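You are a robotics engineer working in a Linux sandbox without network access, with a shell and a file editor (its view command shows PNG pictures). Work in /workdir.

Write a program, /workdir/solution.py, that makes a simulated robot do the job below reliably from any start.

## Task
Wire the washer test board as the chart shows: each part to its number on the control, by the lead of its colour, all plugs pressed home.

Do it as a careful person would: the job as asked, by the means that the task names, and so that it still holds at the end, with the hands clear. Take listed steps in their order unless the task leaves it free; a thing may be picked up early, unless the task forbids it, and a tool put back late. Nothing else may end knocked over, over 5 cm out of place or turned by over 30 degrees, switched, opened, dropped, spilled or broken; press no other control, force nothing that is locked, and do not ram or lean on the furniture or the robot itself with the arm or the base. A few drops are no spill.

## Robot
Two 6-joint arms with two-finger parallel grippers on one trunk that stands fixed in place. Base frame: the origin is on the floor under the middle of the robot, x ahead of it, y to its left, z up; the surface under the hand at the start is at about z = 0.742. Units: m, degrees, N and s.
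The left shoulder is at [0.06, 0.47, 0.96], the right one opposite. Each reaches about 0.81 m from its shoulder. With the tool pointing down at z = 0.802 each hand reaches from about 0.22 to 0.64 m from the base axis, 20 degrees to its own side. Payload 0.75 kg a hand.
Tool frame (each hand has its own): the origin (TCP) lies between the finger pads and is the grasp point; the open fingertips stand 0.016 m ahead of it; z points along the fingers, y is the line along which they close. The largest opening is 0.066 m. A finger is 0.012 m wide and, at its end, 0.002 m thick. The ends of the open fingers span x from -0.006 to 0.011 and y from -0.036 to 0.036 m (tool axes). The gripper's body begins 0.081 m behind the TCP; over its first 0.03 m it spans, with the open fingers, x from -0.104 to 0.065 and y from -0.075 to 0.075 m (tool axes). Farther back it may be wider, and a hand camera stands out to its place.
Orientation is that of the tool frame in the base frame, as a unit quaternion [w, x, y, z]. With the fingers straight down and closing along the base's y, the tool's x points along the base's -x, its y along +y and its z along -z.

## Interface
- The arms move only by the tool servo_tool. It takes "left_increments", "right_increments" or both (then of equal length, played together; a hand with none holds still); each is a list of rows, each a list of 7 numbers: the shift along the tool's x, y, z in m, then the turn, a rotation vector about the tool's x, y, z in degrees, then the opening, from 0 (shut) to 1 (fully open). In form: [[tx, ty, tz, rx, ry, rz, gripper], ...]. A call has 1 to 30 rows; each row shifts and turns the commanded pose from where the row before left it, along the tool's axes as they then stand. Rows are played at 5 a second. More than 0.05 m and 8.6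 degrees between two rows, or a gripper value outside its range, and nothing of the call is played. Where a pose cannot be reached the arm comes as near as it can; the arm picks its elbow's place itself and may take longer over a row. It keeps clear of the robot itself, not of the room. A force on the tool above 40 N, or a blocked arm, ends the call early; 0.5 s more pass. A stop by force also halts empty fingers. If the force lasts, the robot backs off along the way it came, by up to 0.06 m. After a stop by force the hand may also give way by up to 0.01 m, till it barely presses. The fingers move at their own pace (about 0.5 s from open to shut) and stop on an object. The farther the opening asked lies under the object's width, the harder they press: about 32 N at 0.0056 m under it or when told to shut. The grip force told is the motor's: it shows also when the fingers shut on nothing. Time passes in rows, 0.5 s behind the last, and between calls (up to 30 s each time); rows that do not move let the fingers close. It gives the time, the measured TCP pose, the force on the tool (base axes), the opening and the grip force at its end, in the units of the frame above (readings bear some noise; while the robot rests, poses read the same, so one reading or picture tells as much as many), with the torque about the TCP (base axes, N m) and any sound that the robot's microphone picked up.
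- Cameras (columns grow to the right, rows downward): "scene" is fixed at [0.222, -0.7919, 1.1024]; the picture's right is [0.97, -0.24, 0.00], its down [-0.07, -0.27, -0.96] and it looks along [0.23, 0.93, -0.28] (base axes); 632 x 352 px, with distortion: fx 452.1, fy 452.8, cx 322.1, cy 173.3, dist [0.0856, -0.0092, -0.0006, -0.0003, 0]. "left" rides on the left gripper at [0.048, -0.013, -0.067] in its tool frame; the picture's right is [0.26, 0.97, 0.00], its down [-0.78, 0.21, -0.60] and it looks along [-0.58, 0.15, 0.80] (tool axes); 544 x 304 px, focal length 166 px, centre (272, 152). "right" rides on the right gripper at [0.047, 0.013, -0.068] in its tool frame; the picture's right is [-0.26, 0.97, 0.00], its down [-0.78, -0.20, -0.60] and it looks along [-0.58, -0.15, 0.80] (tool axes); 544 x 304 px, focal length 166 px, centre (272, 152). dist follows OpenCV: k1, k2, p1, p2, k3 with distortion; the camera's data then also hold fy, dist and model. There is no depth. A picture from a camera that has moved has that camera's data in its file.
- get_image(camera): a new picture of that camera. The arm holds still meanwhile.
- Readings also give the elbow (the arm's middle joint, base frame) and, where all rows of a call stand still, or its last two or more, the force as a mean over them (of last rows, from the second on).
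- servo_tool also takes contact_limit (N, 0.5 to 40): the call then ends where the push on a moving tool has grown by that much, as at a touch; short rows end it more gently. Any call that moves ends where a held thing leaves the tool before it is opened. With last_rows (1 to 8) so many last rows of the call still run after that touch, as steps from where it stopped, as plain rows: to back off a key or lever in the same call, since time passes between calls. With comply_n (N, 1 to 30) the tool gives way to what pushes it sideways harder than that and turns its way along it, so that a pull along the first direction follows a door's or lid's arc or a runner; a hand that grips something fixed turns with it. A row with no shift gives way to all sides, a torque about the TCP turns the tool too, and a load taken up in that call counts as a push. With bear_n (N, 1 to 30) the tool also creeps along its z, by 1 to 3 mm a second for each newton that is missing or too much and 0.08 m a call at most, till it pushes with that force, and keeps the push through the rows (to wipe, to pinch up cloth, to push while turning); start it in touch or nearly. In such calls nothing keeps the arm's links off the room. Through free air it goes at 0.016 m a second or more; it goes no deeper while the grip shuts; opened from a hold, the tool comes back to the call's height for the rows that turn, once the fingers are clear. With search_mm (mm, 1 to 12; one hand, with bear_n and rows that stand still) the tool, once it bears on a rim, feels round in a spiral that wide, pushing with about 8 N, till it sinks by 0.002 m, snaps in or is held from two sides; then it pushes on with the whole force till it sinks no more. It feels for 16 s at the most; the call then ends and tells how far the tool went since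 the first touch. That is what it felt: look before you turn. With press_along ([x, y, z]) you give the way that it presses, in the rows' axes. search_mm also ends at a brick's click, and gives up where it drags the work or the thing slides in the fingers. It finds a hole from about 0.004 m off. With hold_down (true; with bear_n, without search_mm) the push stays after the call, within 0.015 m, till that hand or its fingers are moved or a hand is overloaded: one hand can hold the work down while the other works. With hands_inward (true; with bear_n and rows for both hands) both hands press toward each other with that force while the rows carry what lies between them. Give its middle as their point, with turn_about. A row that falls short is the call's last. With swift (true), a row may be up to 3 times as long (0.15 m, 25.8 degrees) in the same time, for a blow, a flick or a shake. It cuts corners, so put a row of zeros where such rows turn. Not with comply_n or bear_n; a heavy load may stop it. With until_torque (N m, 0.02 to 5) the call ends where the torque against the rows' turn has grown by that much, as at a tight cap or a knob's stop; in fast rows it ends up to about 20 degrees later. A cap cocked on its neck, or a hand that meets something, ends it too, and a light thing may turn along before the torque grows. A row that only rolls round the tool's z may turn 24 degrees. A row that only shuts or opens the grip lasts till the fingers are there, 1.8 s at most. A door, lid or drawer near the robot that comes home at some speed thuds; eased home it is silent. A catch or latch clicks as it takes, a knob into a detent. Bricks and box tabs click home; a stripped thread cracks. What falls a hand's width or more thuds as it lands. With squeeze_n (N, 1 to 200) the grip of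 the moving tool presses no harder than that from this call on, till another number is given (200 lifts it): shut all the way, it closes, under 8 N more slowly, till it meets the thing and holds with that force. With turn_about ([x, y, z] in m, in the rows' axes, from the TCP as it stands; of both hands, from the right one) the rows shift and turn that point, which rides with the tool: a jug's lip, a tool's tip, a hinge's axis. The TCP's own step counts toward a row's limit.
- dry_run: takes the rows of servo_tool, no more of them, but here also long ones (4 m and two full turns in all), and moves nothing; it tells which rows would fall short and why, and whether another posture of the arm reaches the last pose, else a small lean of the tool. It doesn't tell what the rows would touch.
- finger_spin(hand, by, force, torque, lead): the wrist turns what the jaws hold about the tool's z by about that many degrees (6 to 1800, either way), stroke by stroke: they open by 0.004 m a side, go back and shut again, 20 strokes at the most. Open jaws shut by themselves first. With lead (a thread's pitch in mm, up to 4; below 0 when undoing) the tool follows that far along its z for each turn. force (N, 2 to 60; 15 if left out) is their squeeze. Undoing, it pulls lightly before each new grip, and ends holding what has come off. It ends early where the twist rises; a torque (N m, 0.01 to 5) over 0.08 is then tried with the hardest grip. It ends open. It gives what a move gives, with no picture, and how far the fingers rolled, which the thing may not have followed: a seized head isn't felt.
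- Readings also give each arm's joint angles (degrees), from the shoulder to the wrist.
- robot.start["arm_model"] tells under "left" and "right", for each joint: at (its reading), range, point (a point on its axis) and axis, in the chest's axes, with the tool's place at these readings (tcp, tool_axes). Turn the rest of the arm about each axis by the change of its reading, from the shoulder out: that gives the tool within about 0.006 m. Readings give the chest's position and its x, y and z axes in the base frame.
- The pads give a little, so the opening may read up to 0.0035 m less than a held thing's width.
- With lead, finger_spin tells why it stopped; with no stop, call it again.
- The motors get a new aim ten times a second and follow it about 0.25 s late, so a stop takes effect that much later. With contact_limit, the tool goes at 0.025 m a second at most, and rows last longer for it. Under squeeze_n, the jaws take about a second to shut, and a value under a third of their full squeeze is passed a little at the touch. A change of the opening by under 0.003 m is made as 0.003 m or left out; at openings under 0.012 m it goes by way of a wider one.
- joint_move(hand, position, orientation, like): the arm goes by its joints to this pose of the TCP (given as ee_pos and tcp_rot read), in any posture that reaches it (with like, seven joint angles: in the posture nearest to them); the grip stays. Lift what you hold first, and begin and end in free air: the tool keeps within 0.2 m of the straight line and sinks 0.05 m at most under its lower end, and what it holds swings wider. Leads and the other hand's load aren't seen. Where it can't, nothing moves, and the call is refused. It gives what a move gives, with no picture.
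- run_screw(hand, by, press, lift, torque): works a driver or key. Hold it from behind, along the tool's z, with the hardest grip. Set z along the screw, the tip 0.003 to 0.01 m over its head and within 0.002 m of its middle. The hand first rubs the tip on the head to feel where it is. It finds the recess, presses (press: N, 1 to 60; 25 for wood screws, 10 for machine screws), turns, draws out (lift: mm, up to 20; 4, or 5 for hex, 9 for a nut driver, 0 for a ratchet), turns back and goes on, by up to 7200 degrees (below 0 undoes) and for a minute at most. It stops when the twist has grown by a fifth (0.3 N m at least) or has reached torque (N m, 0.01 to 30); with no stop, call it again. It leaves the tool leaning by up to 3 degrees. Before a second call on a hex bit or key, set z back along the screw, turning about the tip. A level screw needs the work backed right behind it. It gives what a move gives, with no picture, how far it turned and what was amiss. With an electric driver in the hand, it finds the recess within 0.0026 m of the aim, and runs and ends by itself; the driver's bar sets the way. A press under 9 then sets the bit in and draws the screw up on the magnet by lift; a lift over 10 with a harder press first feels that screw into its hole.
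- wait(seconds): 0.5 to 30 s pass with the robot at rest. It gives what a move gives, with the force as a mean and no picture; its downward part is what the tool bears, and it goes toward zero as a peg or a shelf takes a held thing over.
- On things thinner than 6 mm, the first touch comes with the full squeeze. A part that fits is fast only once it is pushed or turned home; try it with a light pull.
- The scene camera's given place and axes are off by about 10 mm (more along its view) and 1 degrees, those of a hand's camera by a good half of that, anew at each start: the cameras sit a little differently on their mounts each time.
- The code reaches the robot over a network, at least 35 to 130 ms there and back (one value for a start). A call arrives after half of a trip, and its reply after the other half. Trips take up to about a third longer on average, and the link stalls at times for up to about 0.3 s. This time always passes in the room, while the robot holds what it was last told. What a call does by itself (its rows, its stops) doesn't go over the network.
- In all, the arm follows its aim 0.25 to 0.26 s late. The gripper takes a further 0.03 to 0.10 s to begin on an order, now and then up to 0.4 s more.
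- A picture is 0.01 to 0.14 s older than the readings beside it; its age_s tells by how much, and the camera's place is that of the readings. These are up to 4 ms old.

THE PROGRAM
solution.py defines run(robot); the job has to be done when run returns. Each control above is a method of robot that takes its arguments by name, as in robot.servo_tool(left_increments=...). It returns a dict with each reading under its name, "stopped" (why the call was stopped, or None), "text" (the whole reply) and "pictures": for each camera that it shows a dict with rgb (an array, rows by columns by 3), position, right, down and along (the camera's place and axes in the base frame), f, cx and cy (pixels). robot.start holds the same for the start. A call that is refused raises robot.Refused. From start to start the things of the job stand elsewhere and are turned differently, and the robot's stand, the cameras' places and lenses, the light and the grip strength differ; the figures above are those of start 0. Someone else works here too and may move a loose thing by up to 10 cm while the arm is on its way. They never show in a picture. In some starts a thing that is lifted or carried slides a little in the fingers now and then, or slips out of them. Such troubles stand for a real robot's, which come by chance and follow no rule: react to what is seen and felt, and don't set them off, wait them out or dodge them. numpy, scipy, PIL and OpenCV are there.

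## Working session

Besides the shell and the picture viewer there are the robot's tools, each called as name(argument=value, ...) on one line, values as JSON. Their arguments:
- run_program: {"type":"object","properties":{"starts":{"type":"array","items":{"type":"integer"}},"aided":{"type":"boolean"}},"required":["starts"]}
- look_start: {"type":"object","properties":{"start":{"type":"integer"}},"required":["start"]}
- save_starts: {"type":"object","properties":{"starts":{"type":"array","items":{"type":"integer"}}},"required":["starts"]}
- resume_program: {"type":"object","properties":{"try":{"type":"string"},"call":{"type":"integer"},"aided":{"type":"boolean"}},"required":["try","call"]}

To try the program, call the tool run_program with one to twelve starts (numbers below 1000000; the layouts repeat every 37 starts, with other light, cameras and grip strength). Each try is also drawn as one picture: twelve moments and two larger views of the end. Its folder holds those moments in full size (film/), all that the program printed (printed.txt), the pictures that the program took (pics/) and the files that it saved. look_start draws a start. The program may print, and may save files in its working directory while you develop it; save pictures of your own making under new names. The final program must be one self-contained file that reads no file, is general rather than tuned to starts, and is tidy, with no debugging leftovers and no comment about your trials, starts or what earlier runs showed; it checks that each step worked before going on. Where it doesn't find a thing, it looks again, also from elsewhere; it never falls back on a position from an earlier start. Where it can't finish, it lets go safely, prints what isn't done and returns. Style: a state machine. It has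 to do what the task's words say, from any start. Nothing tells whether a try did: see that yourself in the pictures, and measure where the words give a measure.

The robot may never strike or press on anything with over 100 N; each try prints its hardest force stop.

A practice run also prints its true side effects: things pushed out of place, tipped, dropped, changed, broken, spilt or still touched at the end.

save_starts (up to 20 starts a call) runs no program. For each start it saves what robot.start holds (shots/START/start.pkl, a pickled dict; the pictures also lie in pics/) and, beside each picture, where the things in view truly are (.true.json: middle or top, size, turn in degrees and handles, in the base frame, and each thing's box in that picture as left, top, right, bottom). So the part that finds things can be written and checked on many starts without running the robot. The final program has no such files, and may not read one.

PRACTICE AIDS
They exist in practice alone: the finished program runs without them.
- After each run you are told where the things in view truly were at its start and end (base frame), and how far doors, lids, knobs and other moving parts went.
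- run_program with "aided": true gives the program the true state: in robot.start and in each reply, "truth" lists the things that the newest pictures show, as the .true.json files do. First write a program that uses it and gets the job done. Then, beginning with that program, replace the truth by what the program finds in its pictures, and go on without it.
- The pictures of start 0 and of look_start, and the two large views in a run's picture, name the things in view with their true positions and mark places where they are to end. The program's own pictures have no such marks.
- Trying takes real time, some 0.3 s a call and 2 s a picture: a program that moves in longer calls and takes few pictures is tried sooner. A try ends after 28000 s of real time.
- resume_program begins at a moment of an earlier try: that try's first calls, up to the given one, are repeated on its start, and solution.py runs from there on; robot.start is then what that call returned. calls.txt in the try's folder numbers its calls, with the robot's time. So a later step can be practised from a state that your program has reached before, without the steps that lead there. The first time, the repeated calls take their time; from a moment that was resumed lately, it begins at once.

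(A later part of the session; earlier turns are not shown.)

```bash
cd /workdir && cat src/80_job.py
```

```text
# ---------------------------------------------------------------- the job

# The chart: the parts from left to right, each with its lead's colour and its number on the control.
CHART = (("coin drop", "yellow", 2), ("door lock", "red", 1), ("water valve", "blue", 4),
         ("level switch", "green", 5), ("drain pump", "black", 3))
SOCKETS = {colour: ((0, y), (CONTROL_X, CONTROL_YS[number - 1])) for y, (_, colour, number) in zip(PART_YS, CHART)}
ORDER = ("green", "blue", "black", "red", "yellow")
OPEN, WIDE_OPEN = 0.032, 0.044
SLACK, TAUT = 0.2, 0.22
MOST_TRIES = 7
SURE, POSSIBLE, FAINT = 0.62, 0.48, 0.33
# Yaw, tilt and lean of a hand that looks onto a spot.
VIEW_ANGLES = ((-70, 0, 17), (-70, 20, 0), (-70, 0, -17), (-50, 15, 20), (-70, -5, 0), (-90, 15, -20))
# Ways for a hand to leave the work: a roll, then a step ahead and to the left with the fingers raised.
EXITS = ((0, 0, 0, 0), (-55, 0, 0, 0), (55, 0, 0, 0), (-115, 0, -0.02, 0), (115, 0, 0.02, 0), (0, 0.04, 0, 30))


class Job:
    """The state machine: each state is a method that returns the next one."""

    def __init__(self, robot):
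        self.rig, self.seated, self.begun, self.snapped = Rig(), set(), set(), set()
        self.arms = Arms(robot, self.rig)
        self.plan = Planner(self.arms, self.seated)
        self.loose = {colour: [] for colour in SOCKETS}
        self.tries = {socket: 0 for pair in SOCKETS.values() for socket in pair}
        self.views, self.turns, self.misses, self.low = [], [], [], {}
        self.bearings, self.angles = itertools.cycle((0, 180, 90, -90)), itertools.cycle(VIEW_ANGLES)
        self.passes = self.mishaps = self.inspections = 0
        self.disturbed = False
        self.colour = self.socket = self.inserter = None
        self.plug = self.anchor = self.holder = self.held = None

    # Moving about

    def on_board(self, x, y, z):
        return carry(self.rig.board, np.array([[x, y, z]]) * MM)[0]

    def rest_pose(self, hand):
        return tool_pose([0.3, 0.38 * SIDE[hand], 1.02])

    def aloft(self, hand):
        return self.rig.board is None or self.arms.pose(hand)[2, 3] > self.rig.board[2, 3] + 0.05

    def go(self, goals, pace=1.0):
        """Travel to poses, rising first and sinking last where they lie low."""
        routes = {}
        for hand, goal in goals.items():
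            ends = (self.arms.pose(hand), goal)
            level = 0.785 + min(0.13, 0.02 + 0.5 * apart(*ends)[0])
            routes[hand] = [self.plan.ease(hand, shift((level - end[2, 3]) * Z) @ end)
                            for end in ends if end[2, 3] < level - 0.02] + [goal]
        self.arms.move(routes, pace)

    def rest(self, *hands):
        goals = {hand: self.rest_pose(hand) for hand in hands}
        goals = {hand: pose for hand, pose in goals.items() if apart(self.arms.pose(hand), pose)[0] > 0.05}
        if goals:
            self.go(goals)

    def withdraw(self, hand, exits):
        """Rise gently from the work; where a lead has caught on the hand, sink back and slip out another way."""
        start = self.low[hand]
        for force, (roll, x, y, tilt) in itertools.product((20, 27), exits):
            dodges = [self.plan.ease(hand, shift([x, y, rise]) @ start @ turn(Y, -tilt), leeway, 6)
                      for rise, leeway in ((0.01, 0.003), (0.15, 0.01))]
            joints = self.rig.joints(hand, np.array([start, *dodges]))
            joints[:, 5] -= SIDE[hand] * roll
            route = [start, *self.rig.tool(hand, np.clip(joints, *JOINT_LIMITS))]
            try:
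                self.arms.move({hand: route}, contact_limit=force)
                break
            except Mishap:
                note("snagged", force, roll, tilt, place(self.arms.pose(hand) - start) / MM, mmdeg(inverse(start) @ self.arms.pose(hand))[3:])  #D
                self.disturbed = True
                self.arms.move({hand: start}, 0.6)

    # Looking

    def look_from(self, hand, wish, *leeway):
        self.go({hand: self.plan.ease(hand, wish, *leeway)})
        return self.arms.look(hand)

    def scan(self, spot):
        """Three views onto a spot, by the nearer hand; over the board it stays above the leads' arches."""
        hand = "left" if spot[1] > 0 else "right"
        self.rest(OTHER[hand])
        self.arms.opening[hand] = FULL_GAP
        distance = 0.2 - 0.07 * ramp(abs((spot - place(self.rig.board)) @ self.rig.board[:3, 1]), 0.13, 0.22)
        stand_off = shift(distance * np.array([0.2, 0, -1]))
        return [self.look_from(hand, tool_pose(spot, yaw * SIDE[hand], tilt) @ turn(X, lean), 0.02, 15, stand_off)
                for yaw, tilt, lean in itertools.islice(self.angles, 3)]

    def first_sight(self, hand):
        """Find where the camera sits on this hand, and with it the board; after a mishap, from elsewhere."""
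        arms, rig, views = self.arms, self.rig, [self.arms.look(hand)]
        told = inverse(forward(hand, views[0].joints)) @ views[0].told_pose
        for x, y in ((0.3, 0.2), (0.37, 0.05), (0.42, -0.05), (0.32, 0), (0.42, 0.14), (0.34, -0.1)):
            arms.move({hand: tool_pose([x, y * SIDE[hand], 1.03])})
            views.append(arms.look(hand))
            if len(views) > 2 + self.mishaps % 4:
                rig.mount[hand], share = fit_mount(views, told)
                view = arms.look(hand)
                seen = share > 0.6 and rig.learn(view, find_board(view))
                note("mount", hand, share, seen)  #D
                if seen:
                    return
                del rig.mount[hand]
        raise Mishap("the board was not found")

    def loose_plugs(self, views, colour):
        """The poses of the loose plugs of this colour that the views show best, and how sure that is."""
        found = [locate_plug(views_of(views, place(guess)) or views, colour, guess)
                 for guess in plug_guesses(views, colour, self.rig.board, self.plan.likely)]
        if not found:
            return [], 0
        poses, sureness = (np.array(part) for part in zip(*found))
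        sureness -= 0.3 * (1 - self.plan.likely(place(poses)))
        sureness -= 0.04 * self.failures(poses, 0.015)
        note("seen", colour, *[np.r_[place(inverse(self.rig.board) @ p) / MM, s * 100] for p, s in zip(poses, sureness)])  #D
        plugs = []
        for index in np.argsort(-sureness)[:(sureness > min(SURE, sureness.max()) - 0.08).sum()]:
            if all(norm(place(poses[index] - other)) > 0.016 for other in plugs):
                plugs.append(poses[index])
        return plugs[:2 - len(self.seated.intersection(SOCKETS[colour]))], sureness.max()

    # Holding

    def stations(self):
        return {self.inserter: Planner.REAR, OTHER[self.inserter]: Planner.FRONT}

    def failures(self, poses, radius):
        """How often a pick has failed this near to each pose."""
        return sum(norm(place(poses) - miss) < radius for miss in self.misses)

    def straddle(self, hand, pose, plug):
        """Bring the fingers down on both sides of a plug; where a neighbour is in the way, from behind or ahead."""
        arms, along = self.arms, unit(plug[:3, 2] * [1, 1, 0])
        station = (carry(pose, PAD[None])[0] - place(plug)) @ along
        arms.move({hand: backed(pose, 0.014)}, 0.4)
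        lag = arms.lag(hand)
        for offset in (0, -0.022 - station, 0.026 - station):
            start = shift(offset * along) @ pose
            if offset:
                arms.move({hand: backed(np.array([pose, start]), 0.02)}, 0.4, lag)
            if arms.sink(hand, start, lag) < 7 * MM:
                arms.settle(hand, start, pose[:3, 1])
            note("straddle", offset, place(inverse(arms.pose(hand)) @ start) / MM)  #D
            if place(inverse(arms.pose(hand)) @ start)[2] < 6 * MM:
                if offset:
                    arms.move({hand: pose}, 0.15)
                    arms.settle(hand, pose, pose[:3, 1])
                if arms.force(hand)[2] > 11:
                    note("eased", arms.force(hand))  #D
                    arms.move({hand: arms.pose(hand)}, 0.3, lag)
                return True
        return False

    def held_pose(self):
        if not self.arms.grips(self.holder):
            raise Mishap("the plug has slipped out")
        return self.arms.pose(self.holder) @ self.held

    def measure_held(self, hands):
        """Look at the held plug with these hands' cameras and correct its pose in the grip; gives the views."""
        self.held_pose()
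        views = [self.arms.look(hand) for hand in hands]
        expected = squared_up(self.held, self.arms.gap(self.holder))
        held, fit = fit_held(views, self.colour, self.arms.pose(self.holder), expected)
        note("held", *hands, fit.share, fit.met, place(held)[::2] / MM, grip_angle(held), "moved", grip_roll(held), (place(held) - place(self.held))[::2] / MM, grip_angle(held) - grip_angle(self.held))  #D
        shot("held", views, self.arms.pose(self.holder) @ held)  #D
        if fit.share > 0.33:
            self.held = squared_up(held, self.arms.gap(self.holder))
        elif len(hands) > 1:
            raise Mishap("the plug is not to be seen between the fingers")
        return views

    def shut_on(self, hand, plug, kinds):
        """Shut a hand on a plug at this pose; False unless the gap tells of one of these kinds of grip."""
        held = inverse(self.arms.pose(hand)) @ plug
        self.arms.grip(hand, 0)
        self.low.clear()
        note("shut", hand, self.arms.gap(hand) / MM, place(held) / MM, grip_angle(held), grip_roll(held))  #D
        if grip_kind(self.arms.gap(hand)) not in kinds:
            return False
        self.holder, self.held = hand, squared_up(held, self.arms.gap(hand))
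        return True

    def let_go(self, hand, distance=0.05):
        """Open a hand and take it away: backward in free air, upward from the work."""
        self.arms.grip(hand, max(OPEN, self.arms.opening[hand]))
        if hand == self.holder:
            self.holder = None
        if self.aloft(hand):
            self.arms.move({hand: backed(self.arms.pose(hand), distance)}, 0.6)
        else:
            self.low[hand] = shift(0.025 * Z) @ self.arms.pose(hand)
            self.withdraw(hand, EXITS)

    def ready(self):
        """Whether the plug is held so that it can be pressed home: by its rear, and at a good angle."""
        pads = grip_place(self.held)
        grips = np.array([inverse(self.held), self.plan.insertion(self.socket)[1]])
        cost, least = self.plan.pressing(self.holder, self.socket, grips)
        return (self.arms.gap(self.holder) > 14 * MM and norm(pads[:2]) < 5.5 and pads[2] < 4
                and 5 < grip_angle(self.held) < 72 and cost < least + 8)

    def rank(self, socket):
        """Of a lead's sockets the one farther to its hand's side comes first: the other end is to lie out there."""
        return 0.3 * socket[0] - SIDE[self.plan.insertion(socket)[0]] * socket[1]

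    def root(self):
        """Where the lead is plugged in already, if it is."""
        sockets = self.seated.intersection(SOCKETS[self.colour])
        return self.on_board(*sockets.pop(), 30) if sockets else None

    def free_spot(self, aside):
        """A place on the table this far (mm) to the holder's side, in easy reach and clear of the other leads."""
        spots = np.array([self.on_board(x, SIDE[self.holder] * aside, TABLE_Z) for x in range(-20, 101, 20)])
        others = [plug for colour in SOCKETS if colour != self.colour for plug in self.loose[colour]]
        room = norm(spots[:, None] - np.reshape(others, (-1, 3))).min(1, initial=0.1)
        away, stretch = norm(spots - self.on_board(*self.socket, 0)), norm(spots - SHOULDER[self.holder])
        return spots[(room - 0.3 * away - 4 * np.maximum(0, stretch - 0.5) ** 2).argmax()]

    # Plugging in

    def depth(self, leeway=6 * MM):
        """How far the held plug's tip lies below the socket's mouth; beside the mouth it counts as above it."""
        miss = carry(inverse(self.plan.socket_pose(self.socket)) @ self.held_pose(), TIP * [Z] * MM)[0] - TIP * Z * MM
        return miss[2] if norm(miss[:2]) < leeway else -2 * MM

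    def skim(self, lag):
        """Set the tip down on a bare spot beside the mouth and run it across, pushing a lead out of the way."""
        arms, hand = self.arms, self.holder
        pose = self.plan.socket_pose(self.socket) @ inverse(self.held)
        for bearing in itertools.islice(self.bearings, 4):
            way = turn(Z, heading(place(pose) - SHOULDER[hand]) + bearing)[:3, 0]
            start = shift(-0.016 * way) @ pose
            arms.move({hand: shift(0.015 * Z) @ [arms.pose(hand), start]}, 0.3, lag)
            arms.bear(hand, shift(-2 * MM * Z) @ start, 1, lag)
            note("skim", bearing, mmdeg(inverse(self.plan.socket_pose(self.socket)) @ self.held_pose())[:3])  #D
            if arms.pose(hand)[2, 3] < pose[2, 3] + 1.5 * MM:
                break
        for length in (-0.008, 0.004, 0.018):
            arms.move({hand: shift(length * way - MM * Z) @ pose}, 0.1, lag)
            note("   to", mmdeg(inverse(self.plan.socket_pose(self.socket)) @ self.held_pose())[:3])  #D
        arms.move({hand: shift([0.015 * way + 2 * MM * Z, 2 * MM * Z]) @ pose}, 0.3, lag)

    def touch_down(self, lag):
        """Lower the tip onto the mouth, clearing leads away that it meets; gives the pose to press from and the lag."""
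        arms, hand = self.arms, self.holder
        pose = self.plan.socket_pose(self.socket, -3 * MM) @ inverse(self.held)
        for attempt in range(4):
            if attempt:
                self.skim(lag)
            arms.settle(hand, shift((5 if attempt else 6) * MM * Z) @ pose, Z)
            note("hover", mmdeg(inverse(self.plan.socket_pose(self.socket)) @ arms.pose(hand) @ self.held), arms.joints(hand))  #D
            settled = arms.lag(hand)
            arms.bear(hand, pose, 2, settled)
            note("pressed", 2, "snap" in arms.sounds, mmdeg(inverse(self.plan.socket_pose(self.socket)) @ self.held_pose()), np.array(arms.reply[hand + "_contact_force"]))  #D
            if self.depth(4 * MM) > -1.5 * MM:
                break
        return pose, settled

    def feel_in(self, pose, lag):
        """Work the plug's tip into the mouth, feeling for it if need be; gives the pose to press from."""
        arms, hand = self.arms, self.holder
        for wiggles in (0, 5):
            if self.depth() < 3 * MM:
                arms.bear(hand, pose, 9, lag, wiggles)
                note("pressed", 9, "snap" in arms.sounds, mmdeg(inverse(self.plan.socket_pose(self.socket)) @ self.held_pose()), np.array(arms.reply[hand + "_contact_force"]))  #D
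        if self.depth() > 2.3 * MM:
            return pose
        arms.bear(hand, pose, 0, lag)
        arms.search(hand)
        note("pressed", 9, "search", "snap" in arms.sounds, mmdeg(inverse(self.plan.socket_pose(self.socket)) @ self.held_pose()), np.array(arms.reply[hand + "_contact_force"]))  #D
        self.measure_held([hand])
< truncated lines 280-394 >
... sureness > FAINT:
                hunches.append((sureness, place(plugs[0])))
            hunches = [(hope, spot) for hope, spot in hunches
                       if sum(norm(spot - find[1]) < 0.035 for find in finds) < (2 if hope > 0.4 else 1)]
        sureness, _, plugs = max(finds, key=lambda find: find[0])
        if sureness < POSSIBLE - 0.04 * min(self.tries[self.socket] - 1, 3):
            return self.choose
        plugs.sort(key=lambda plug: self.plan.pick(plug, self.stations())[0] + 8 * self.failures(plug, 0.012))
        self.plug, self.loose[self.colour] = plugs[0], [place(plug) for plug in plugs]
        self.anchor = self.root()
        if len(plugs) > 1 and norm(place(plugs[1]) - self.on_board(*self.socket, 0)) < SLACK:
            self.anchor = place(plugs[1])
        return self.rake

    def rake(self):
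        """If the plug lies badly for picking, draw it over the table with the fingertips."""
        trouble = (self.plan.pick(self.plug, self.stations())[0] + 4.5) * (1 + self.failures(self.plug, 0.03))
        if trouble < 14:
            return self.pick
        cost, hand, (start, end) = self.plan.stroke(self.plug, self.stations())
        note("rake", trouble, cost, hand, *(place(inverse(self.rig.board) @ backed(p, -0.016)) / MM for p in (start, end)))  #D
        if cost > min(trouble - 8, 25):
            return self.pick
        self.rest(OTHER[hand])
        self.arms.opening[hand] = 8 * MM
        self.go({hand: shift(0.028 * Z) @ start}, 0.6)
        lag = self.arms.lag(hand)
        height = max(0, self.arms.sink(hand, start, lag) - 3 * MM)
        note("stroke", height / MM)  #D
        self.arms.move({hand: shift(height * Z) @ [start, end]}, 0.15, lag)
        self.arms.move({hand: shift(0.05 * Z) @ end}, 0.4, lag)
        self.loose[self.colour] = [place(end)]
        return self.choose

    def pick(self):
        """Close in on the plug, looking on the way, and grip it."""
        arms, plug, failures = self.arms, self.plug, self.failures(self.plug, 0.018)
        cost, hand, pose = self.plan.pick(plug, self.stations(), whim=4 * failures)
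        self.misses.append(place(plug))
        self.rest(OTHER[hand])
        arms.opening[hand] = WIDE_OPEN
        for distance in (0.07, 0.025):
            if cost > UNREACHABLE:
                return self.choose
            if distance > 0.05:
                self.go({hand: backed(pose, distance)})
            else:
                arms.move({hand: backed(pose, distance)}, 0.6)
            self.views = [arms.look(hand), *self.views[:3]]
            plug, sureness = locate_plug(self.views, self.colour, plug)
            shot("pick", self.views[:1], plug)  #D
            cost, hand, pose = self.plan.pick(plug, {hand: self.stations()[hand]}, pose)
            note("pick", hand, sureness, cost, place(inverse(self.rig.board) @ plug) / MM, plug[2, :3] / DEG, mmdeg(inverse(plug) @ pose)[3:])  #D
            if sureness < POSSIBLE - 0.05 * min(failures, 2):
                return self.choose
        arms.opening[hand] = (2 * np.abs(pose[:3, 1] @ plug[:3, :3]) @ BODY + 9) * MM
        askew = 8 < abs(grip_roll(inverse(pose) @ plug)) < 75
        if self.straddle(hand, pose, plug) and self.shut_on(hand, plug, ["narrow", "wide"] + ["across"] * int(askew)):
            return self.lift
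        self.let_go(hand)
        return self.choose

    def lift(self):
        """Raise the plug and see how it sits between the fingers."""
        self.arms.move({self.holder: backed(self.arms.pose(self.holder), 0.06)}, 0.5)
        self.measure_held([self.holder])
        self.misses.pop()
        return self.draw_out if self.tries[self.socket] > 1 else self.meet

    def draw_out(self):
        """Stretch a lead that is plugged in out to the side and raise it so, which frees it from under the parts."""
        hand, root = self.holder, self.root()
        outward = self.rig.board[:3, :3] @ [-0.1, SIDE[hand], 0]
        if root is not None and (root - place(self.rig.board)) @ outward > 0.06:
            wishes = (tool_pose(root + length * unit(outward + rise * Z), -70 * SIDE[hand])
                      for length, rise in ((0.17, 0.3), (0.275, 0), (0.275, 0.5), (0.26, 1.2)))
            first, *others = (self.plan.ease(hand, wish, 0.005, 30) for wish in wishes)
            note("draw out")  #D
            self.go({hand: first}, 0.6)
            self.arms.move({hand: others}, 0.4)
            self.measure_held([hand])
        return self.meet

    def meet(self):
        """Bring the plug to where the hands can pass it on till the inserter has it by its rear, tip forward."""
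        arms, hand, level = self.arms, self.holder, self.rig.board[2, 3]
        if self.anchor is None:
            anchor, reach = np.array([0.4, 0.12 * SIDE[hand], level + 0.48]), 0.06
        else:
            anchor, reach = np.array([*self.anchor[:2], level + 0.03]), SLACK
        cost, plug, turns = self.plan.handover(hand, self.held, self.socket, anchor, reach, self.passes)
        self.passes += 1
        if cost > UNREACHABLE or self.passes > 4:
            note("no handover")  #D
            return self.put_down
        note("meet", cost, place(inverse(self.rig.board) @ plug) / MM, plug[2, :3], norm(place(plug) - anchor), *[self.rig.joints(h, plug @ g) for h, g in [(self.holder, inverse(self.held))] + turns])  #D
        self.plug, self.turns = plug, list(turns)
        pose = plug @ inverse(self.held)
        way = place(pose - arms.pose(hand))
        rise = shift(max(0, way[2]) * 0.4 * Z + 0.3 * way) @ arms.pose(hand)
        arms.move({hand: [self.plan.ease(hand, rise, angle=30), pose]}, 0.8)
        return self.hand_over

    def hand_over(self):
        """The free hand takes the plug; where it shuts on the other's fingers, it tries farther from them."""
        arms, giver = self.arms, self.holder
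        hand, grip = self.turns.pop(0)

        def goal(spacing=0.0):
            plug = self.held_pose()
            plug = plug @ turn(Z, 0 if plug[:3, 0] @ self.plug[:3, 0] > 0 else 180)
            return plug @ shift(-np.sign(grip[2, 2]) * spacing * Z) @ grip

        arms.opening[hand] = WIDE_OPEN
        distance, angle = apart(arms.pose(hand), goal())
        route = [backed(goal(), 0.03)]
        if distance > 0.12 or angle > 70:
            route = [backed(arms.pose(hand), 0.04)] * int(distance < 0.12) + [backed(goal(), 0.09)] + route
        arms.move({hand: route})
        kinds = [("wide", "across", "narrow")[np.digitize(abs(grip_roll(inverse(grip))), (15, 75))]]
        for attempt, spacing in enumerate(np.array([1.5 * ("across" in kinds), 2, 4, 0]) * MM):
            self.measure_held(HANDS)
            if self.held_pose()[:3, 2] @ self.plug[:3, 2] < np.cos(22 * DEG):
                raise Mishap("the plug has turned between the fingers")
            pose = goal(spacing)
            arms.move({hand: pose}, 0.3)
            if arms.settle(hand, pose, pose[:3, 1]) and apart(pose, goal(spacing))[0] < 5 * MM:
                if self.shut_on(hand, self.held_pose(), kinds if attempt < 3 else ("narrow", "wide")):
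                    break
            arms.grip(hand, WIDE_OPEN)
            arms.move({hand: backed(goal(), 0.03)}, 0.5)
        else:
            raise Mishap("the other hand got no hold of the plug")
        self.let_go(giver)
        if self.turns:
            return self.hand_over
        self.measure_held(HANDS)
        arms.move({giver: [backed(arms.pose(giver), 0.05), self.rest_pose(giver)]})
        return self.carry if self.ready() else self.meet

    def carry(self):
        """Bring the plug over its socket, laying a hanging end of the lead down beside the board."""
        arms, hand = self.arms, self.holder
        hover = self.plan.socket_pose(self.socket, 0.03) @ inverse(self.held)
        route = []
        if self.anchor is None:
            spot = self.free_spot(min(420, SIDE[hand] * self.socket[1] + 320))
            foot = self.on_board(*self.socket, TABLE_Z)
            self.anchor = foot + 0.18 * unit(spot - foot) + 0.03 * X
            arms.move({hand: [self.plan.ease(hand, shift(0.08 * Z) @ arms.pose(hand)),
                              self.plan.ease(hand, put(hover, spot + 0.4 * Z), 0.02, 40)]}, 0.6)
            arms.wait(6)
            route = [put(hover, spot + 0.15 * Z)]
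        self.loose[self.colour] = [self.anchor]
        span = place(hover) - self.anchor
        route.append(shift(max(0.06, np.sqrt(max(0, TAUT ** 2 - norm(span[:2]) ** 2)) - span[2]) * Z) @ hover)
        arms.move({hand: [self.plan.ease(hand, pose, 0.015, 25) for pose in route]}, 0.6)
        arms.wait(2)
        arms.move({hand: hover}, 0.4)
        return self.insert

    def insert(self):
        """Line the plug's tip up with the socket's mouth, clear of leads, and press it in."""
        arms, hand = self.arms, self.holder
        for attempt in range(4):
            view, = self.measure_held([hand])
            if not self.ready():
                break
            self.rig.learn(view)
            above, near, hover = (self.plan.socket_pose(self.socket, height) @ inverse(self.held)
                                  for height in (0.028, 0.012, 0.003))
            arms.move({hand: near}, 0.3)
            free_lag = arms.lag(hand)
            arms.move({hand: hover}, 0.3)
            self.begun.add(self.socket)
            self.snapped.discard(self.socket)
            pose, lag = self.touch_down(free_lag)
            self.press_home(self.feel_in(pose, lag), lag)
            if self.socket not in self.snapped:
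                self.measure_held([hand])
            if self.socket in self.snapped or self.depth() > 3 * MM:
                return self.check
            arms.move({hand: above}, 0.3, free_lag)
            self.begun.remove(self.socket)
        return self.meet

    def check(self):
        """Let the plug stand and see if it is home; else press anew, and pull it out if a lead is caught under it."""
        arms, hand, socket = self.arms, self.holder or self.inserter, self.socket
        for attempt in range(4):
            grip = self.plan.regrip(hand, socket)
            self.face_socket(hand, grip)
            gap = seat_gap(arms.look(hand), self.rig.board, socket)
            if gap is None:
                gap = 1.4 * MM if socket in self.snapped else 4.5 * MM
            if gap < (1.2 + 0.6 * attempt if socket in self.snapped else attempt - 2) * MM:
                self.seated.add(socket)
                break
            plug = self.plan.socket_pose(socket, gap - 9 * MM)
            lag = self.seize(hand, plug, grip)
            if not self.holder:
                self.loose[self.colour] = [place(plug)]
                break
            if attempt >= 3 - (socket in self.snapped) and self.passes < 5 and self.pull_out(plug @ grip, lag):
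                self.passes += 1
                self.anchor = place(plug) - 0.1 * Z if self.root() is None else self.root()
                return self.carry
            self.press_home(plug @ grip, lag)
        else:
            self.let_go(hand)
            return self.choose
        self.begun.remove(socket)
        self.let_go(hand)
        return self.choose

    def inspect(self):
        """Look at each seated plug; one that is gone or has come up is taken in hand again."""
        self.arms.sounds.discard("pop")
        self.disturbed, self.inspections = False, self.inspections + 1
        for hand in HANDS:
            self.rest(OTHER[hand])
            self.arms.opening[hand] = OPEN
            for socket in sorted(self.seated):
                inserter, grip = self.plan.insertion(socket)
                if inserter == hand and self.tries[socket] < MOST_TRIES:
                    wish = self.low[hand] = backed(self.plan.socket_pose(socket, 0.02) @ grip, 0.035)
                    self.go({hand: self.plan.ease(hand, shift(0.11 * Z) @ wish, 0.01, 8)})
                    gaps = (seat_gap(self.look_from(hand, wish @ turn(X, lean), 0.003), self.rig.board, socket)
                            for lean in (0, 12, -12))
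                    if not any(gap is not None and gap < (1 + 0.2 * self.tries[socket]) * MM for gap in gaps):
                        self.seated.remove(socket)
                        self.begun.add(socket)
                    self.withdraw(hand, EXITS)
        note("inspected", len(self.seated))  #D
        return self.choose

    def recover(self):
        """After a mishap: clear the empty hands away, then go on with the held plug or look for it again."""
        self.mishaps, self.disturbed = self.mishaps + 1, True
        stop = self.arms.reply["stopped"] or ""
        if self.holder and (self.socket in self.begun or self.mishaps > 4 or not self.arms.grips(self.holder)):
            fallen = place(self.arms.pose(self.holder)) * [1, 1, 0] + self.on_board(0, 0, TABLE_Z) * Z
            self.holder, self.loose[self.colour] = None, [fallen]
        for hand in HANDS:
            if hand != self.holder and apart(self.arms.pose(hand), self.rest_pose(hand))[0] > 0.05:
                if hand in stop and hand in self.low and self.aloft(hand):
                    self.withdraw(hand, self.plan.random.permutation(EXITS[1:]))
                self.let_go(hand, 0.08)
                self.rest(hand)
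        if self.holder:
            return self.draw_out if self.mishaps < 3 else self.put_down
        return self.choose if self.colour else self.survey

    def put_down(self):
        """Lay the held plug beside the board, or on its bare middle if the lead is too short, to begin anew."""
        hand, spot, root = self.holder, self.free_spot(245), self.root()
        if root is not None and norm(spot - root) > 0.27:
            spot = self.on_board(55, -100 * SIDE[hand], BOARD_Z)
        self.rest(OTHER[hand])
        wish = tool_pose(spot + 0.05 * Z, heading(spot - SHOULDER[hand]), 20)
        self.go({hand: self.plan.ease(hand, wish, 0.01, 30)}, 0.6)
        self.let_go(hand)
        self.loose[self.colour] = [spot]
        return self.choose

    def finish(self):
        """End with both hands empty and clear of the work."""
        if self.holder:
            self.put_down()
        self.rest(*HANDS)

    def report(self):
        for part, colour, number in CHART:
            for socket, name in zip(SOCKETS[colour], (f"the {part}", f"control {number}")):
                if socket not in self.seated:
                    print(f"Not done: the {colour} lead is not plugged into {name}.")


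def run(robot):
    job = Job(robot)
    state, mishaps = job.survey, 0
    state = resume(job, robot) or state  #D
    while state:
        snap(job, state.__name__)  #D
        try:
            state = state()
        except (Mishap, robot.Refused) as mishap:
            print(f"In {state.__name__}: {mishap}")
            note("MISHAP", state.__name__, mishap)  #D
            mishaps += 1
            state = job.recover if mishaps < 20 else job.finish if mishaps < 24 else None
    job.report()
```

```bash
cd /workdir && sed -n 278,396p src/80_job.py
```

```text
        note("pressed", 9, "search", "snap" in arms.sounds, mmdeg(inverse(self.plan.socket_pose(self.socket)) @ self.held_pose()), np.array(arms.reply[hand + "_contact_force"]))  #D
        self.measure_held([hand])
        return shift(place((self.held_pose() - pose @ self.held) @ shift(TIP * Z * MM))) @ pose

    def press(self, pose, lag, force, wiggles=5):
        """Press down on the held plug from the height that it has got to; a negative force pulls."""
        sunk = self.arms.pose(self.holder)[2, 3] - pose[2, 3] - 2 * MM * (force > 0)
        self.arms.bear(self.holder, shift(sunk * Z) @ pose, force, lag, wiggles)
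        if wiggles: note("pressed", force, "snap" in self.arms.sounds, mmdeg(inverse(self.plan.socket_pose(self.socket)) @ self.held_pose()), np.array(self.arms.reply[self.holder + "_contact_force"]))  #D

    def press_home(self, pose, lag):
        """While the tip is in the mouth, press harder and straighter till it snaps, and once more; then ease off."""
        hardest = 14
        for force, depth in ((12, 0.8), (16, 1.8), (20, 2.2), (24, 2.5), (28, 2.5), (20, 2.5)):
            if "snap" not in self.arms.sounds and depth * MM < self.depth() < 11 * MM:
                self.press(pose, lag, force)
                lag, hardest = lag + 0.5 * self.arms.side_load(self.holder), max(hardest, force)
        if "snap" not in self.arms.sounds:
            self.press(pose, lag, -3, 0)
        if "snap" in self.arms.sounds:
            self.press(pose, lag, min(hardest + 4, 28))
            self.press(pose, lag, -3, 0)
            self.arms.sounds.remove("snap")
            self.snapped.add(self.socket)

    def pull_out(self, pose, lag):
        """Draw the held plug out of its socket again; False if it does not come."""
        for force in (-16, -25, -34, -42):
            self.press(pose, lag, force)
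            if self.depth() < 0:
                self.arms.move({self.holder: shift(0.03 * Z) @ pose}, 0.3, lag)
                self.measure_held([self.holder])
                self.arms.sounds.discard("pop")
                self.begun.remove(self.socket)
                return True
        self.press(pose, lag, 3, 0)
        return False

    def face_socket(self, hand, grip):
        """Open a hand, and bring it over the socket unless it is there."""
        pose = self.plan.socket_pose(self.socket) @ grip
        self.rest(OTHER[hand])
        self.holder = None
        self.arms.grip(hand, OPEN)
        if apart(self.arms.pose(hand), pose)[0] > 0.03:
            self.go({hand: backed(pose, 0.05)})
            self.arms.move({hand: backed(pose, 0.015)}, 0.4)

    def seize(self, hand, plug, grip):
        """Shut a hand on a plug that stands in the socket; gives the arm's lag."""
        for distance in (0.012, 0):
            self.arms.move({hand: backed(plug @ grip, distance)}, 0.4)
        if not self.arms.settle(hand, plug @ grip, Z):
            raise Mishap("the fingers do not get round the plug")
        lag = self.arms.lag(hand)
        self.shut_on(hand, plug, ("wide", "across"))
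        return lag

    # States

    def survey(self):
        """Calibrate the cameras and the arms on the board, and note where the leads lie."""
        arms, rig, views = self.arms, self.rig, []
        rig.forget()
        arms.opening = {hand: FULL_GAP for hand in HANDS}
        arms.move({hand: self.rest_pose(hand) for hand in HANDS})
        for hand, side in SIDE.items():
            self.first_sight(hand)
            for x, y, z, yaw, tilt, roll in ((30, 100, 160, 30, -5, 0), (0, 60, 130, -15, 25, 0),
                                             (70, 80, 170, -70, 0, 0), (-20, 120, 250, -80, 70, 100),
                                             (60, 200, 250, -110, 60, 140), (130, 230, 150, -80, 5, 0),
                                             (30, 260, 140, -95, 0, 0), (-50, 230, 150, -60, 0, 0)):
                wish = tool_pose(np.array([x, y * side, z]) * MM, yaw * side, tilt) @ turn(Z, -roll * side)
                views.append(self.look_from(hand, rig.board @ wish))
                rig.learn(views[-1], doubt=4)
            note("survey", hand, len(rig.sightings[hand]))  #D
            self.rest(hand)
            if len(rig.sightings[hand]) < 8 - min(self.mishaps, 3):
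                raise Mishap("the views of the board do not agree")
        for view in views:
            view.pose = rig.tool(view.hand, view.joints) @ rig.mount[view.hand]
        for colour in SOCKETS:
            self.loose[colour] = [place(plug) for plug in self.loose_plugs(views, colour)[0]]
        return self.choose

    def choose(self):
        """Take up the next empty socket, of each lead the outer one first."""
        if "pop" in self.arms.sounds:
            return self.inspect
        for most in (3, MOST_TRIES):
            for colour in ORDER:
                for socket in sorted(SOCKETS[colour], key=self.rank):
                    if socket not in self.seated and self.tries[socket] < most:
                        self.tries[socket] += 1
                        self.colour, self.socket, self.inserter = colour, socket, self.plan.insertion(socket)[0]
                        self.passes, self.mishaps, self.disturbed = 0, 0, True
                        note("=====", colour, socket, self.inserter)  #D
                        return self.check if socket in self.begun else self.find
        return self.inspect if self.disturbed and self.inspections < 5 else self.finish

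    def find(self):
        """Look for the lead's loose plugs, first where they were last seen, and choose one."""
        spots = [self.on_board(x, y, TABLE_Z) for x, y in lattice((-30, 140), (-290, -90, 90, 290))]
        last = np.mean(self.loose[self.colour] or spots[:1], 0)
        hunches, finds = [(0.4 - 0.2 * norm(spot - last), spot) for spot in (last, *spots)], []
        while hunches and len(finds) < 20:
            spot = max(hunches, key=lambda hunch: hunch[0])[1]
            views = self.scan(spot)
            plugs, sureness = self.loose_plugs(views, self.colour)
            again = any(norm(place(plug - other)) < 6 * MM for plug in plugs[:1] for find in finds for other in find[2])
            sureness += 0.06 * again
            if all(sureness >= find[0] for find in finds):
                self.views = views
            finds.append((sureness, spot, plugs))
            if sureness > SURE and (again or min(norm(place(plug) - spot) for plug in plugs) < 0.08):
                break
            if sureness > FAINT:
                hunches.append((sureness, place(plugs[0])))
            hunches = [(hope, spot) for hope, spot in hunches
```

View /workdir/runs/080_start1027/film.png

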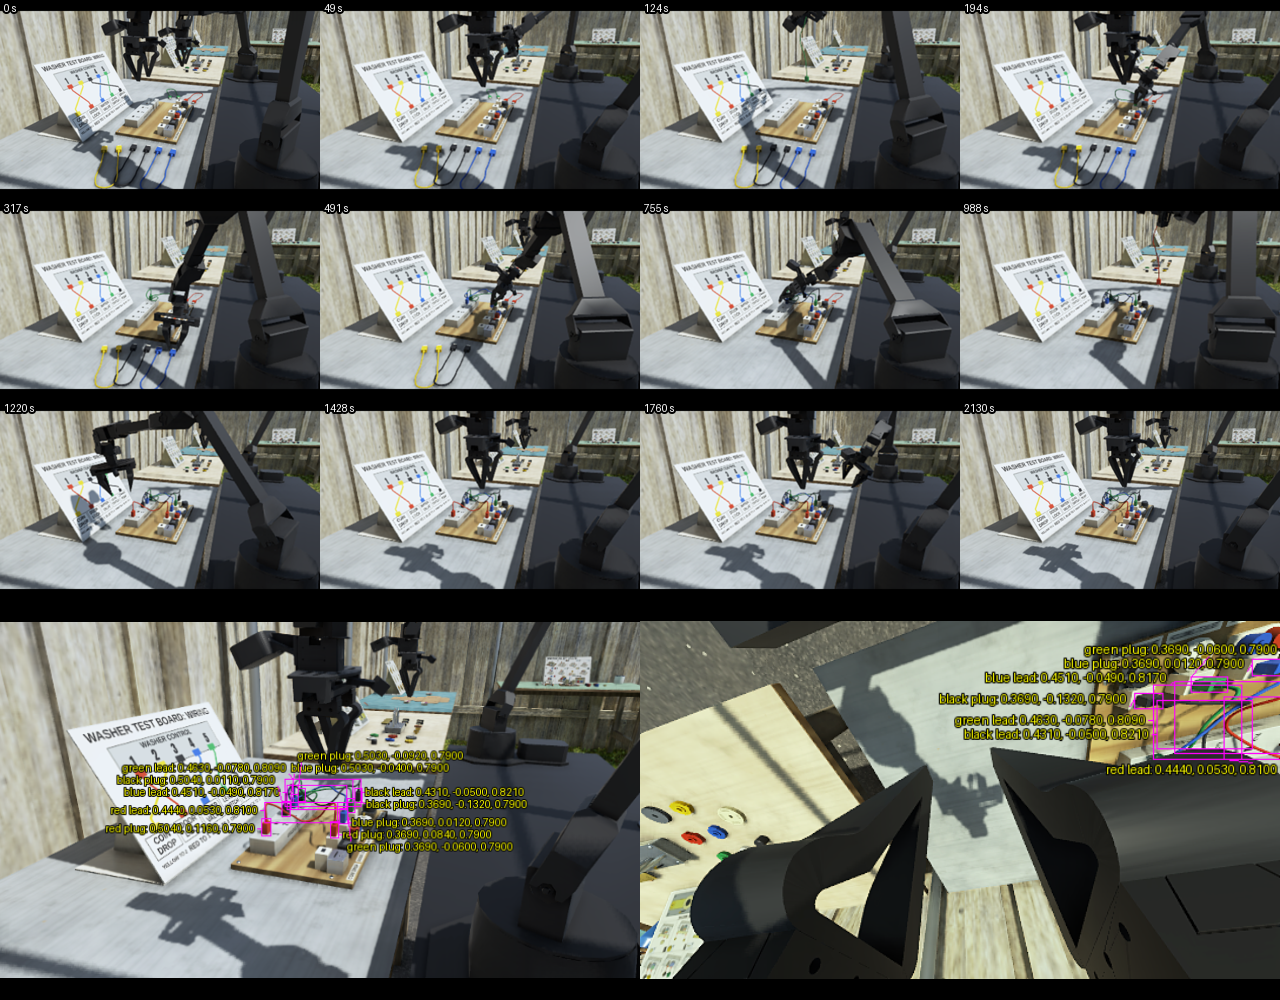

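```bash
cd /workdir && cat src/50_arms.py; head -c 1500 runs/080_start1027/calls.txt; ls runs/080_start1027/pics | wc -l; cat dev/nolog.py
```

```text
# ---------------------------------------------------------------- moving the arms

FULL_GAP = 0.066
# For each joint: how far friction keeps it from its aim (degrees), and its stiffness (N m a degree).
DEAD_BAND = np.array([0.28, 0.65, 0.42, 0.15, 0.12, 0.25])
STIFFNESS = np.array([0.75, 4.6, 4.0, 1.36, 0.65, 0.18])
SHOULDER_STOP = 67.8
WIGGLE = 0.8


class Mishap(Exception):
    """A step did not go as planned."""


def rows_needed(hand, path):
    """The share of a row that each step of a joint path takes at full speed."""
    poses = forward(hand, path)
    shifts, turns = apart(poses[:-1], poses[1:])
    return np.max([shifts / 0.048, turns / 8.4, np.abs(np.diff(path, axis=0)).max(1) / 11], 0) + 1e-6


class Arms:
    """Moves the tools to true poses through servo_tool and keeps track of what each arm has been told."""

    def __init__(self, robot, rig):
        self.robot, self.rig, self.reply = robot, rig, robot.start
        self.aim = {hand: self.joints(hand) for hand in HANDS}
        self.slack = {hand: np.zeros(6) for hand in HANDS}
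        self.opening = {hand: min(FULL_GAP, self.gap(hand)) for hand in HANDS}
        self.sounds = set()

    def joints(self, hand):
        joints = np.delete(np.array(self.reply[hand + "_joint angles"], float), 2)
        miss = self.reply[hand + "_ee_pos"] - place(forward(hand, joints))
        return joints + np.linalg.pinv(jacobian(hand, joints), 0.05) @ miss

    def pose(self, hand):
        return self.rig.tool(hand, self.joints(hand))

    def gap(self, hand):
        return self.reply[hand + "_finger_gap"]

    def force(self, hand):
        return np.array(self.reply[hand + "_contact_force"])

    def grips(self, hand):
        return self.opening[hand] == 0 and self.gap(hand) > 8 * MM

    def lag(self, hand):
        """How far the load keeps the joints from their aim."""
        return self.aim[hand] - self.slack[hand] - self.joints(hand)

    def side_load(self, hand):
        """How far the level part of the force on the tool winds up the joints."""
        return self.force(hand)[:2] @ jacobian(hand, self.joints(hand))[:2] / DEG / STIFFNESS

    def listen(self, reply):
        for line in reply["text"].splitlines():
            self.sounds.update(sound for sound in ("snap", "pop") if line.startswith("heard") and sound in line)
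        return reply

    def look(self, hand):
        picture = self.listen(self.robot.get_image(camera=hand))["pictures"][hand]
        view = View(picture, hand, self.joints(hand), self.gap(hand))
        view.index = len(SPY.log) - 1  #D
        if hand in self.rig.mount:
            view.pose = self.pose(hand) @ self.rig.mount[hand]
            if not self.grips(hand):
                view.mask_fingers(self.rig.mount[hand])
        return view

    def play(self, paths, **options):
        """One row for each entry of the hands' equally long joint paths; False if the call was stopped."""
        for first in range(0, len(next(iter(paths.values()))), 30):
            for hand, path in paths.items():
                part = np.array([self.aim[hand], *path[first:first + 30]])
                poses = forward(hand, part)
                steps = untwist(inverse(poses[:-1]) @ poses[1:]) / [1, 1, 1, DEG, DEG, DEG]
                opening = float(self.opening[hand] / FULL_GAP)
                options[hand + "_increments"] = [row + [opening] for row in steps.round(8).tolist()]
                for step in np.diff(part, axis=0):
                    self.slack[hand] = np.clip(self.slack[hand] + step, -DEAD_BAND, DEAD_BAND)
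                self.aim[hand] = part[-1]
            self.reply = self.listen(self.robot.servo_tool(**options))
            if self.reply["stopped"] or "out of reach" in self.reply["text"]:
                note("STOP", self.reply["stopped"] or "out of reach")  #D
                for hand in HANDS:
                    self.aim[hand], self.slack[hand] = self.joints(hand), np.zeros(6)
                return False
        return True

    def follow(self, routes, pace, **options):
        """Take the hands together through their joint waypoints, easing in and out."""
        marks = {hand: np.cumsum([0, *rows_needed(hand, route)]) for hand, route in routes.items()}
        for count in itertools.count(int(max(mark[-1] for mark in marks.values()) / pace) + 1):
            speeds = np.minimum(np.arange(1, count + 1), 3)
            progress = np.cumsum([0, *np.minimum(speeds, speeds[::-1])])
            paths = {hand: np.array([np.interp(progress / progress[-1], mark / mark[-1], angle)
                                     for angle in routes[hand].T]).T for hand, mark in marks.items()}
            if all(rows_needed(hand, path).max() <= pace for hand, path in paths.items()):
                return self.play({hand: path[1:] for hand, path in paths.items()}, **options)

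    def move(self, goals, pace=1.0, free_lag=None, **options):
        """Straight to each hand's pose, or through its list of poses, aiming past the joints' friction."""
        routes = {}
        for hand, poses in goals.items():
            now, lag, route = self.joints(hand), self.lag(hand) if free_lag is None else free_lag, [self.aim[hand]]
            for joints in self.rig.joints(hand, np.reshape(poses, (-1, 4, 4))):
                step, now = joints - now, joints
                lag = lag * np.exp(-(norm(step) / 40) ** 2)
                slack = np.where(np.abs(step) > 0.07, 0.9 * DEAD_BAND * np.sign(step), self.slack[hand] / 2)
                route.extend(straight(hand, route[-1], np.clip(joints + lag + slack, *JOINT_LIMITS)))
            routes[hand] = np.array(route)
        if not self.follow(routes, pace, **options):
            raise Mishap(self.reply["stopped"] or "a pose was out of reach")

    def sink(self, hand, pose, lag):
        """Approach a pose in short steps, stopping where the fingers land on something; gives the way left."""
        way = place(self.pose(hand) - pose)
        for planned in np.linspace(norm(way), 0, int(norm(way) / (6 * MM)) + 2)[1:]:
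            self.move({hand: shift(planned * unit(way)) @ pose}, 0.3, lag)
            left = place(self.pose(hand) - pose) @ unit(way)
            if left > planned + 3.5 * MM:
                break
        return left

    def bear(self, hand, pose, force, lag, wiggles=0):
        """Wind up the soft joints till the tool, at this pose, presses straight down; then wiggle the wrist."""
        joints = self.rig.joints(hand, pose)
        sinking = self.rig.joints(hand, shift(-MM * Z) @ pose) - joints
        unloaded = joints + lag + 0.9 * DEAD_BAND * np.tanh(sinking / 0.03)
        winding = -jacobian(hand, joints)[2] / DEG / STIFFNESS
        aim = unloaded + winding * min(force, max(0, SHOULDER_STOP - unloaded[1]) / winding[1])
        swings = [(0, 0, 0, np.cos(phase), np.sin(phase), 0) for phase in np.arange(wiggles) * 150 * DEG]
        route = np.array([self.aim[hand], aim, *(aim + WIGGLE * np.array(swing) / STIFFNESS for swing in swings), aim])
        route[1:, 1] = np.minimum(route[1:, 1], SHOULDER_STOP)
        self.follow({hand: route}, 0.15)

    def search(self, hand):
        """Let the arm feel for a hole below the tool. If it finds none, a nudge into a stop brings its aim back."""
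        aim, down = forward(hand, self.aim[hand]), -self.pose(hand)[2, :3]
        if self.play({hand: [self.aim[hand]] * 4}, bear_n=9, search_mm=4, press_along=down.tolist()):
            self.play({hand: [solve(hand, shift(-3 * MM * Z) @ aim)]}, contact_limit=0.5)

    def settle(self, hand, pose, loose):
        """Correct the aim till the tool is at the pose, or blocked; a miss along the loose direction counts less."""
        corrections = np.zeros(3)
        for attempt in range(10):
            now, before = self.pose(hand), self.joints(hand)
            miss = place(now) - place(pose)
            corrections += miss
            if norm(miss - 0.6 * loose * (miss @ loose)) < (1 + 0.1 * attempt) * MM and apart(now, pose)[1] < 1.5:
                break
            if norm(miss) > 9 * MM or norm(corrections) > 18 * MM or norm(self.force(hand)) > 20:
                note("blocked", miss / MM)  #D
                return False
            self.move({hand: pose}, 0.3)
            went = self.joints(hand) - before
            self.slack[hand] = np.where(np.abs(went) > 0.12, DEAD_BAND * np.sign(went), self.slack[hand])
        return True

    def grip(self, hand, gap):
        self.opening[hand] = gap
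        self.play({hand: [self.aim[hand]] * 2})

    def wait(self, seconds):
        self.reply = self.listen(self.robot.wait(seconds=seconds))
1 2.4 s servo_tool
2 2.4 s get_image
3 4.2 s servo_tool
4 4.2 s get_image
5 6.4 s servo_tool
6 6.5 s get_image
7 7.5 s get_image
8 10.1 s servo_tool
9 10.2 s get_image
10 12.7 s servo_tool
11 12.8 s get_image
12 15.4 s servo_tool
13 15.5 s get_image
14 19.2 s servo_tool
15 19.3 s get_image
16 21.4 s servo_tool
17 21.5 s get_image
18 25.7 s servo_tool
19 25.8 s get_image
20 27.2 s servo_tool
21 27.3 s get_image
22 29.5 s servo_tool
23 29.6 s get_image
24 32.2 s servo_tool
25 32.3 s get_image
26 34.1 s servo_tool
27 34.1 s get_image
28 36.3 s servo_tool
29 36.4 s get_image
30 37.4 s get_image
31 40.0 s servo_tool
32 40.0 s get_image
33 42.5 s servo_tool
34 42.6 s get_image
35 45.3 s servo_tool
36 45.4 s get_image
37 49.1 s servo_tool
38 49.2 s get_image
39 51.5 s servo_tool
40 51.6 s get_image
41 55.7 s servo_tool
42 55.8 s get_image
43 57.3 s servo_tool
44 57.4 s get_image
45 59.5 s servo_tool
46 59.5 s get_image
47 62.4 s servo_tool
48 87.5 s servo_tool
49 87.6 s get_image
50 89.8 s servo_tool
51 89.8 s get_image
52 91.6 s servo_tool
53 91.6 s get_image
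54 97.8 s servo_tool
55 97.9 s get_image
56 99.2 s servo_tool
57 99.2 s get_image
58 100.3 s servo_tool
59 101.0 s servo_tool
60 101.8 s servo_tool
61 102.6 s servo_tool
62 103.3 s servo_tool
63 104.5 s servo_tool
64 105.8 s servo_tool
65 105.9 s get_image
66 111.4 s servo_tool
67 115.3 s servo_tool
68 115.4 s get_image
69 115.4 s get_image
70 116.9 s servo_tool
71 117.6 s servo_tool
72 118.4 s servo_tool
73 120.0 s servo_tool1018
"""rebuild rig and views from the pics folder of a run without a log (open hands only)"""
exec(open('/workdir/dev/load.py').read())
def nolog(run):
    L,N=pickle.load(open('/workdir/runs/066_start259/log.pkl','rb'))
    told={}
    for i,c,p,last,tr in log_pics(L):
        if c not in told and i>0:
            a=Arms.__new__(Arms);a.reply=last;told[c]=inverse(forward(c,a.joints(c)))@picture_pose(p)
    F=[f for f in sorted(glob.glob(f'/workdir/runs/{run}/pics/*.png'),key=lambda f:int(f.split('/')[-1].split('_')[0])) if 'scene' not in f and '/000_' not in f]
    rig=Rig()
    def view(f):
        if isinstance(f,int): f=[g for g in F if int(g.split('/')[-1].split('_')[0])==f][0]
        h=f.split('_')[-1][:-4];p=json.load(open(f[:-3]+'json'));p['rgb']=cv2.imread(f)[...,::-1]
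        v=View(p,h,solve(h,picture_pose(p)@inverse(told[h])),FULL_GAP);v.index=f.split('/')[-1][:-4]
        if h in rig.mount: v.pose=rig.tool(h,v.joints)@rig.mount[h];v.mask_fingers(rig.mount[h])
        return v
    for h in HANDS:
        G=[f for f in F if h in f][:12]
        rig.mount[h],s=fit_mount([view(f) for f in G[:3]],told[h]);v=view(G[3]);rig.learn(v,find_board(v))
        for f in G[4:]: rig.learn(view(f),doubt=4)
    job=Job.__new__(Job);job.rig=rig;job.arms=Arms.__new__(Arms);job.arms.rig=rig;job.seated=set();job.plan=Planner(job.arms,job.seated);job.misses=[]
    return job,view,F
def note(*a): print(*[x.round().astype(int) if isinstance(x,np.ndarray) else x for x in a])
```

```bash
cd /workdir && awk '$2>485 && $2<760 && /get_image/' runs/080_start1027/calls.txt | tr '\n' ';' ; echo; ls runs/080_start1027/pics | grep png | sed -n 95,150p | tr '\n' ' '; ls runs/080_start1027/film; cat runs/080_start1027/pics/$(ls runs/080_start1027/pics | grep json | sed -n 100p)
```

```text
277 489.0 s get_image;288 507.0 s get_image;292 519.5 s get_image;294 521.5 s get_image;296 523.5 s get_image;298 528.0 s get_image;300 529.4 s get_image;309 537.2 s get_image;312 548.4 s get_image;313 548.5 s get_image;320 554.7 s get_image;321 554.8 s get_image;329 581.2 s get_image;343 598.2 s get_image;347 610.4 s get_image;349 612.9 s get_image;351 614.3 s get_image;353 619.6 s get_image;355 621.9 s get_image;357 623.9 s get_image;359 627.9 s get_image;361 630.3 s get_image;363 631.7 s get_image;365 638.8 s get_image;367 640.2 s get_image;374 646.8 s get_image;377 657.9 s get_image;378 658.0 s get_image;385 672.5 s get_image;386 672.6 s get_image;393 681.5 s get_image;394 681.6 s get_image;399 706.6 s get_image;400 706.7 s get_image;407 715.8 s get_image;408 715.9 s get_image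;415 722.5 s get_image;416 722.5 s get_image;422 744.3 s get_image;
1117_left.png 1119_left.png 1121_left.png 1124_left.png 1126_left.png 1128_left.png 1130_left.png 1132_left.png 1134_left.png 1136_left.png 1139_right.png 1141_right.png 1143_right.png 1145_right.png 1147_right.png 1149_right.png 114_right.png 1151_right.png 1153_right.png 1155_right.png 1157_right.png 1159_right.png 1161_right.png 1164_left.png 1166_left.png 1168_left.png 1170_left.png 1172_left.png 1174_left.png 1176_left.png 1178_left.png 1180_left.png 1182_left.png 1184_left.png 1186_left.png 1189_right.png 1191_right.png 1193_right.png 1196_right.png 1198_right.png 1200_right.png 1202_right.png 1204_right.png 1206_right.png 1208_right.png 1210_right.png 1212_right.png 1215_left.png 1217_left.png 1219_left.png 1221_left.png 1223_left.png 1225_left.png 1227_left.png 1229_left.png 1231_left.png 00_0s.png
01_49s.png
02_124s.png
03_194s.png
04_317s.png
05_491s.png
06_755s.png
07_988s.png
08_1220s.png
09_1428s.png
10_1760s.png
11_2130s.png
{"position": [0.4403, 0.2609, 0.9512], "right": [0.7977, 0.5851, -0.1458], "down": [0.4225, -0.3698, 0.8275], "along": [0.4304, -0.7217, -0.5422], "f": 166.3, "cx": 272.0, "cy": 152.0, "age_s": 0.03}
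```

```bash
cd /workdir && cat > dev/sheet.py <<'E'
import sys,glob,cv2,numpy as np
run,out,cols=sys.argv[1],sys.argv[2],int(sys.argv[3])
ims=[]
for i in sys.argv[4:]:
    f=glob.glob(f'/workdir/runs/{run}/pics/{int(i):03d}_*.png')[0]
    im=cv2.resize(cv2.imread(f),(544,304));cv2.putText(im,f.split('/')[-1],(4,16),0,0.55,(0,255,255),2);ims.append(im)
while len(ims)%cols: ims.append(ims[0]*0)
cv2.imwrite(out,np.vstack([np.hstack(ims[i:i+cols]) for i in range(0,len(ims),cols)]))
E
python3 dev/sheet.py 080_start1027 view/s1027a.png 3 292 294 296 298 300 309 312 313 320 321 329 347
```

```text
Traceback (most recent call last):
  File "/workdir/dev/sheet.py", line 5, in <module>
    f=glob.glob(f'/workdir/runs/{run}/pics/{int(i):03d}_*.png')[0]
      ~~~~~~~~~~~~~~~~~~~~~~~~~~~~~~~~~~~~~~~~~~~~~~~~~~~~~~~~~^^^
IndexError: list index out of range
```

View /workdir/view/s1027a.png

```text
The path /workdir/view/s1027a.png does not exist. Please provide a valid path.
```

```bash
cd /workdir && ls runs/080_start1027/pics | grep png | grep -E '^(2[7-9][0-9]|3[0-9][0-9])_' | tr '\n' ' '
```

```text
271_right.png 273_right.png 275_right.png 277_right.png 279_right.png 281_right.png 283_right.png 296_right.png 301_left.png 302_right.png 308_left.png 309_right.png 314_left.png 326_left.png 331_left.png 333_left.png 335_left.png 337_left.png 339_left.png 348_left.png 352_left.png 353_right.png 360_left.png 361_right.png 370_right.png 384_right.png 389_right.png 391_right.png 393_right.png 395_right.png 397_right.png 399_right.png 
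```

```bash
cd /workdir && cat > dev/sheet.py <<'E'
"""sheet.py run out cols call-numbers..."""
import sys,glob,cv2,numpy as np
run,out,cols=sys.argv[1],sys.argv[2],int(sys.argv[3])
F=[f for f in sorted(glob.glob(f'/workdir/runs/{run}/pics/*.png'),key=lambda f:int(f.split('/')[-1].split('_')[0])) if 'scene' not in f and '/000_' not in f]
C=[l.split() for l in open(f'/workdir/runs/{run}/calls.txt') if 'get_image' in l]
print(len(F),len(C))
M={int(c[0]):(f,c[1]) for c,f in zip(C,F)}
ims=[]
for i in sys.argv[4:]:
    f,t=M[int(i)]
    im=cv2.resize(cv2.imread(f),(544,304));cv2.putText(im,f'{i} {t}s '+f.split('/')[-1],(4,16),0,0.55,(0,255,255),2);ims.append(im)
while len(ims)%cols: ims.append(ims[0]*0)
cv2.imwrite(out,np.vstack([np.hstack(ims[i:i+cols]) for i in range(0,len(ims),cols)]))
E
python3 dev/sheet.py 080_start1027 view/s1027a.png 3 292 294 296 298 300 309 312 313 320 321 329 347
```

```text
506 506
```

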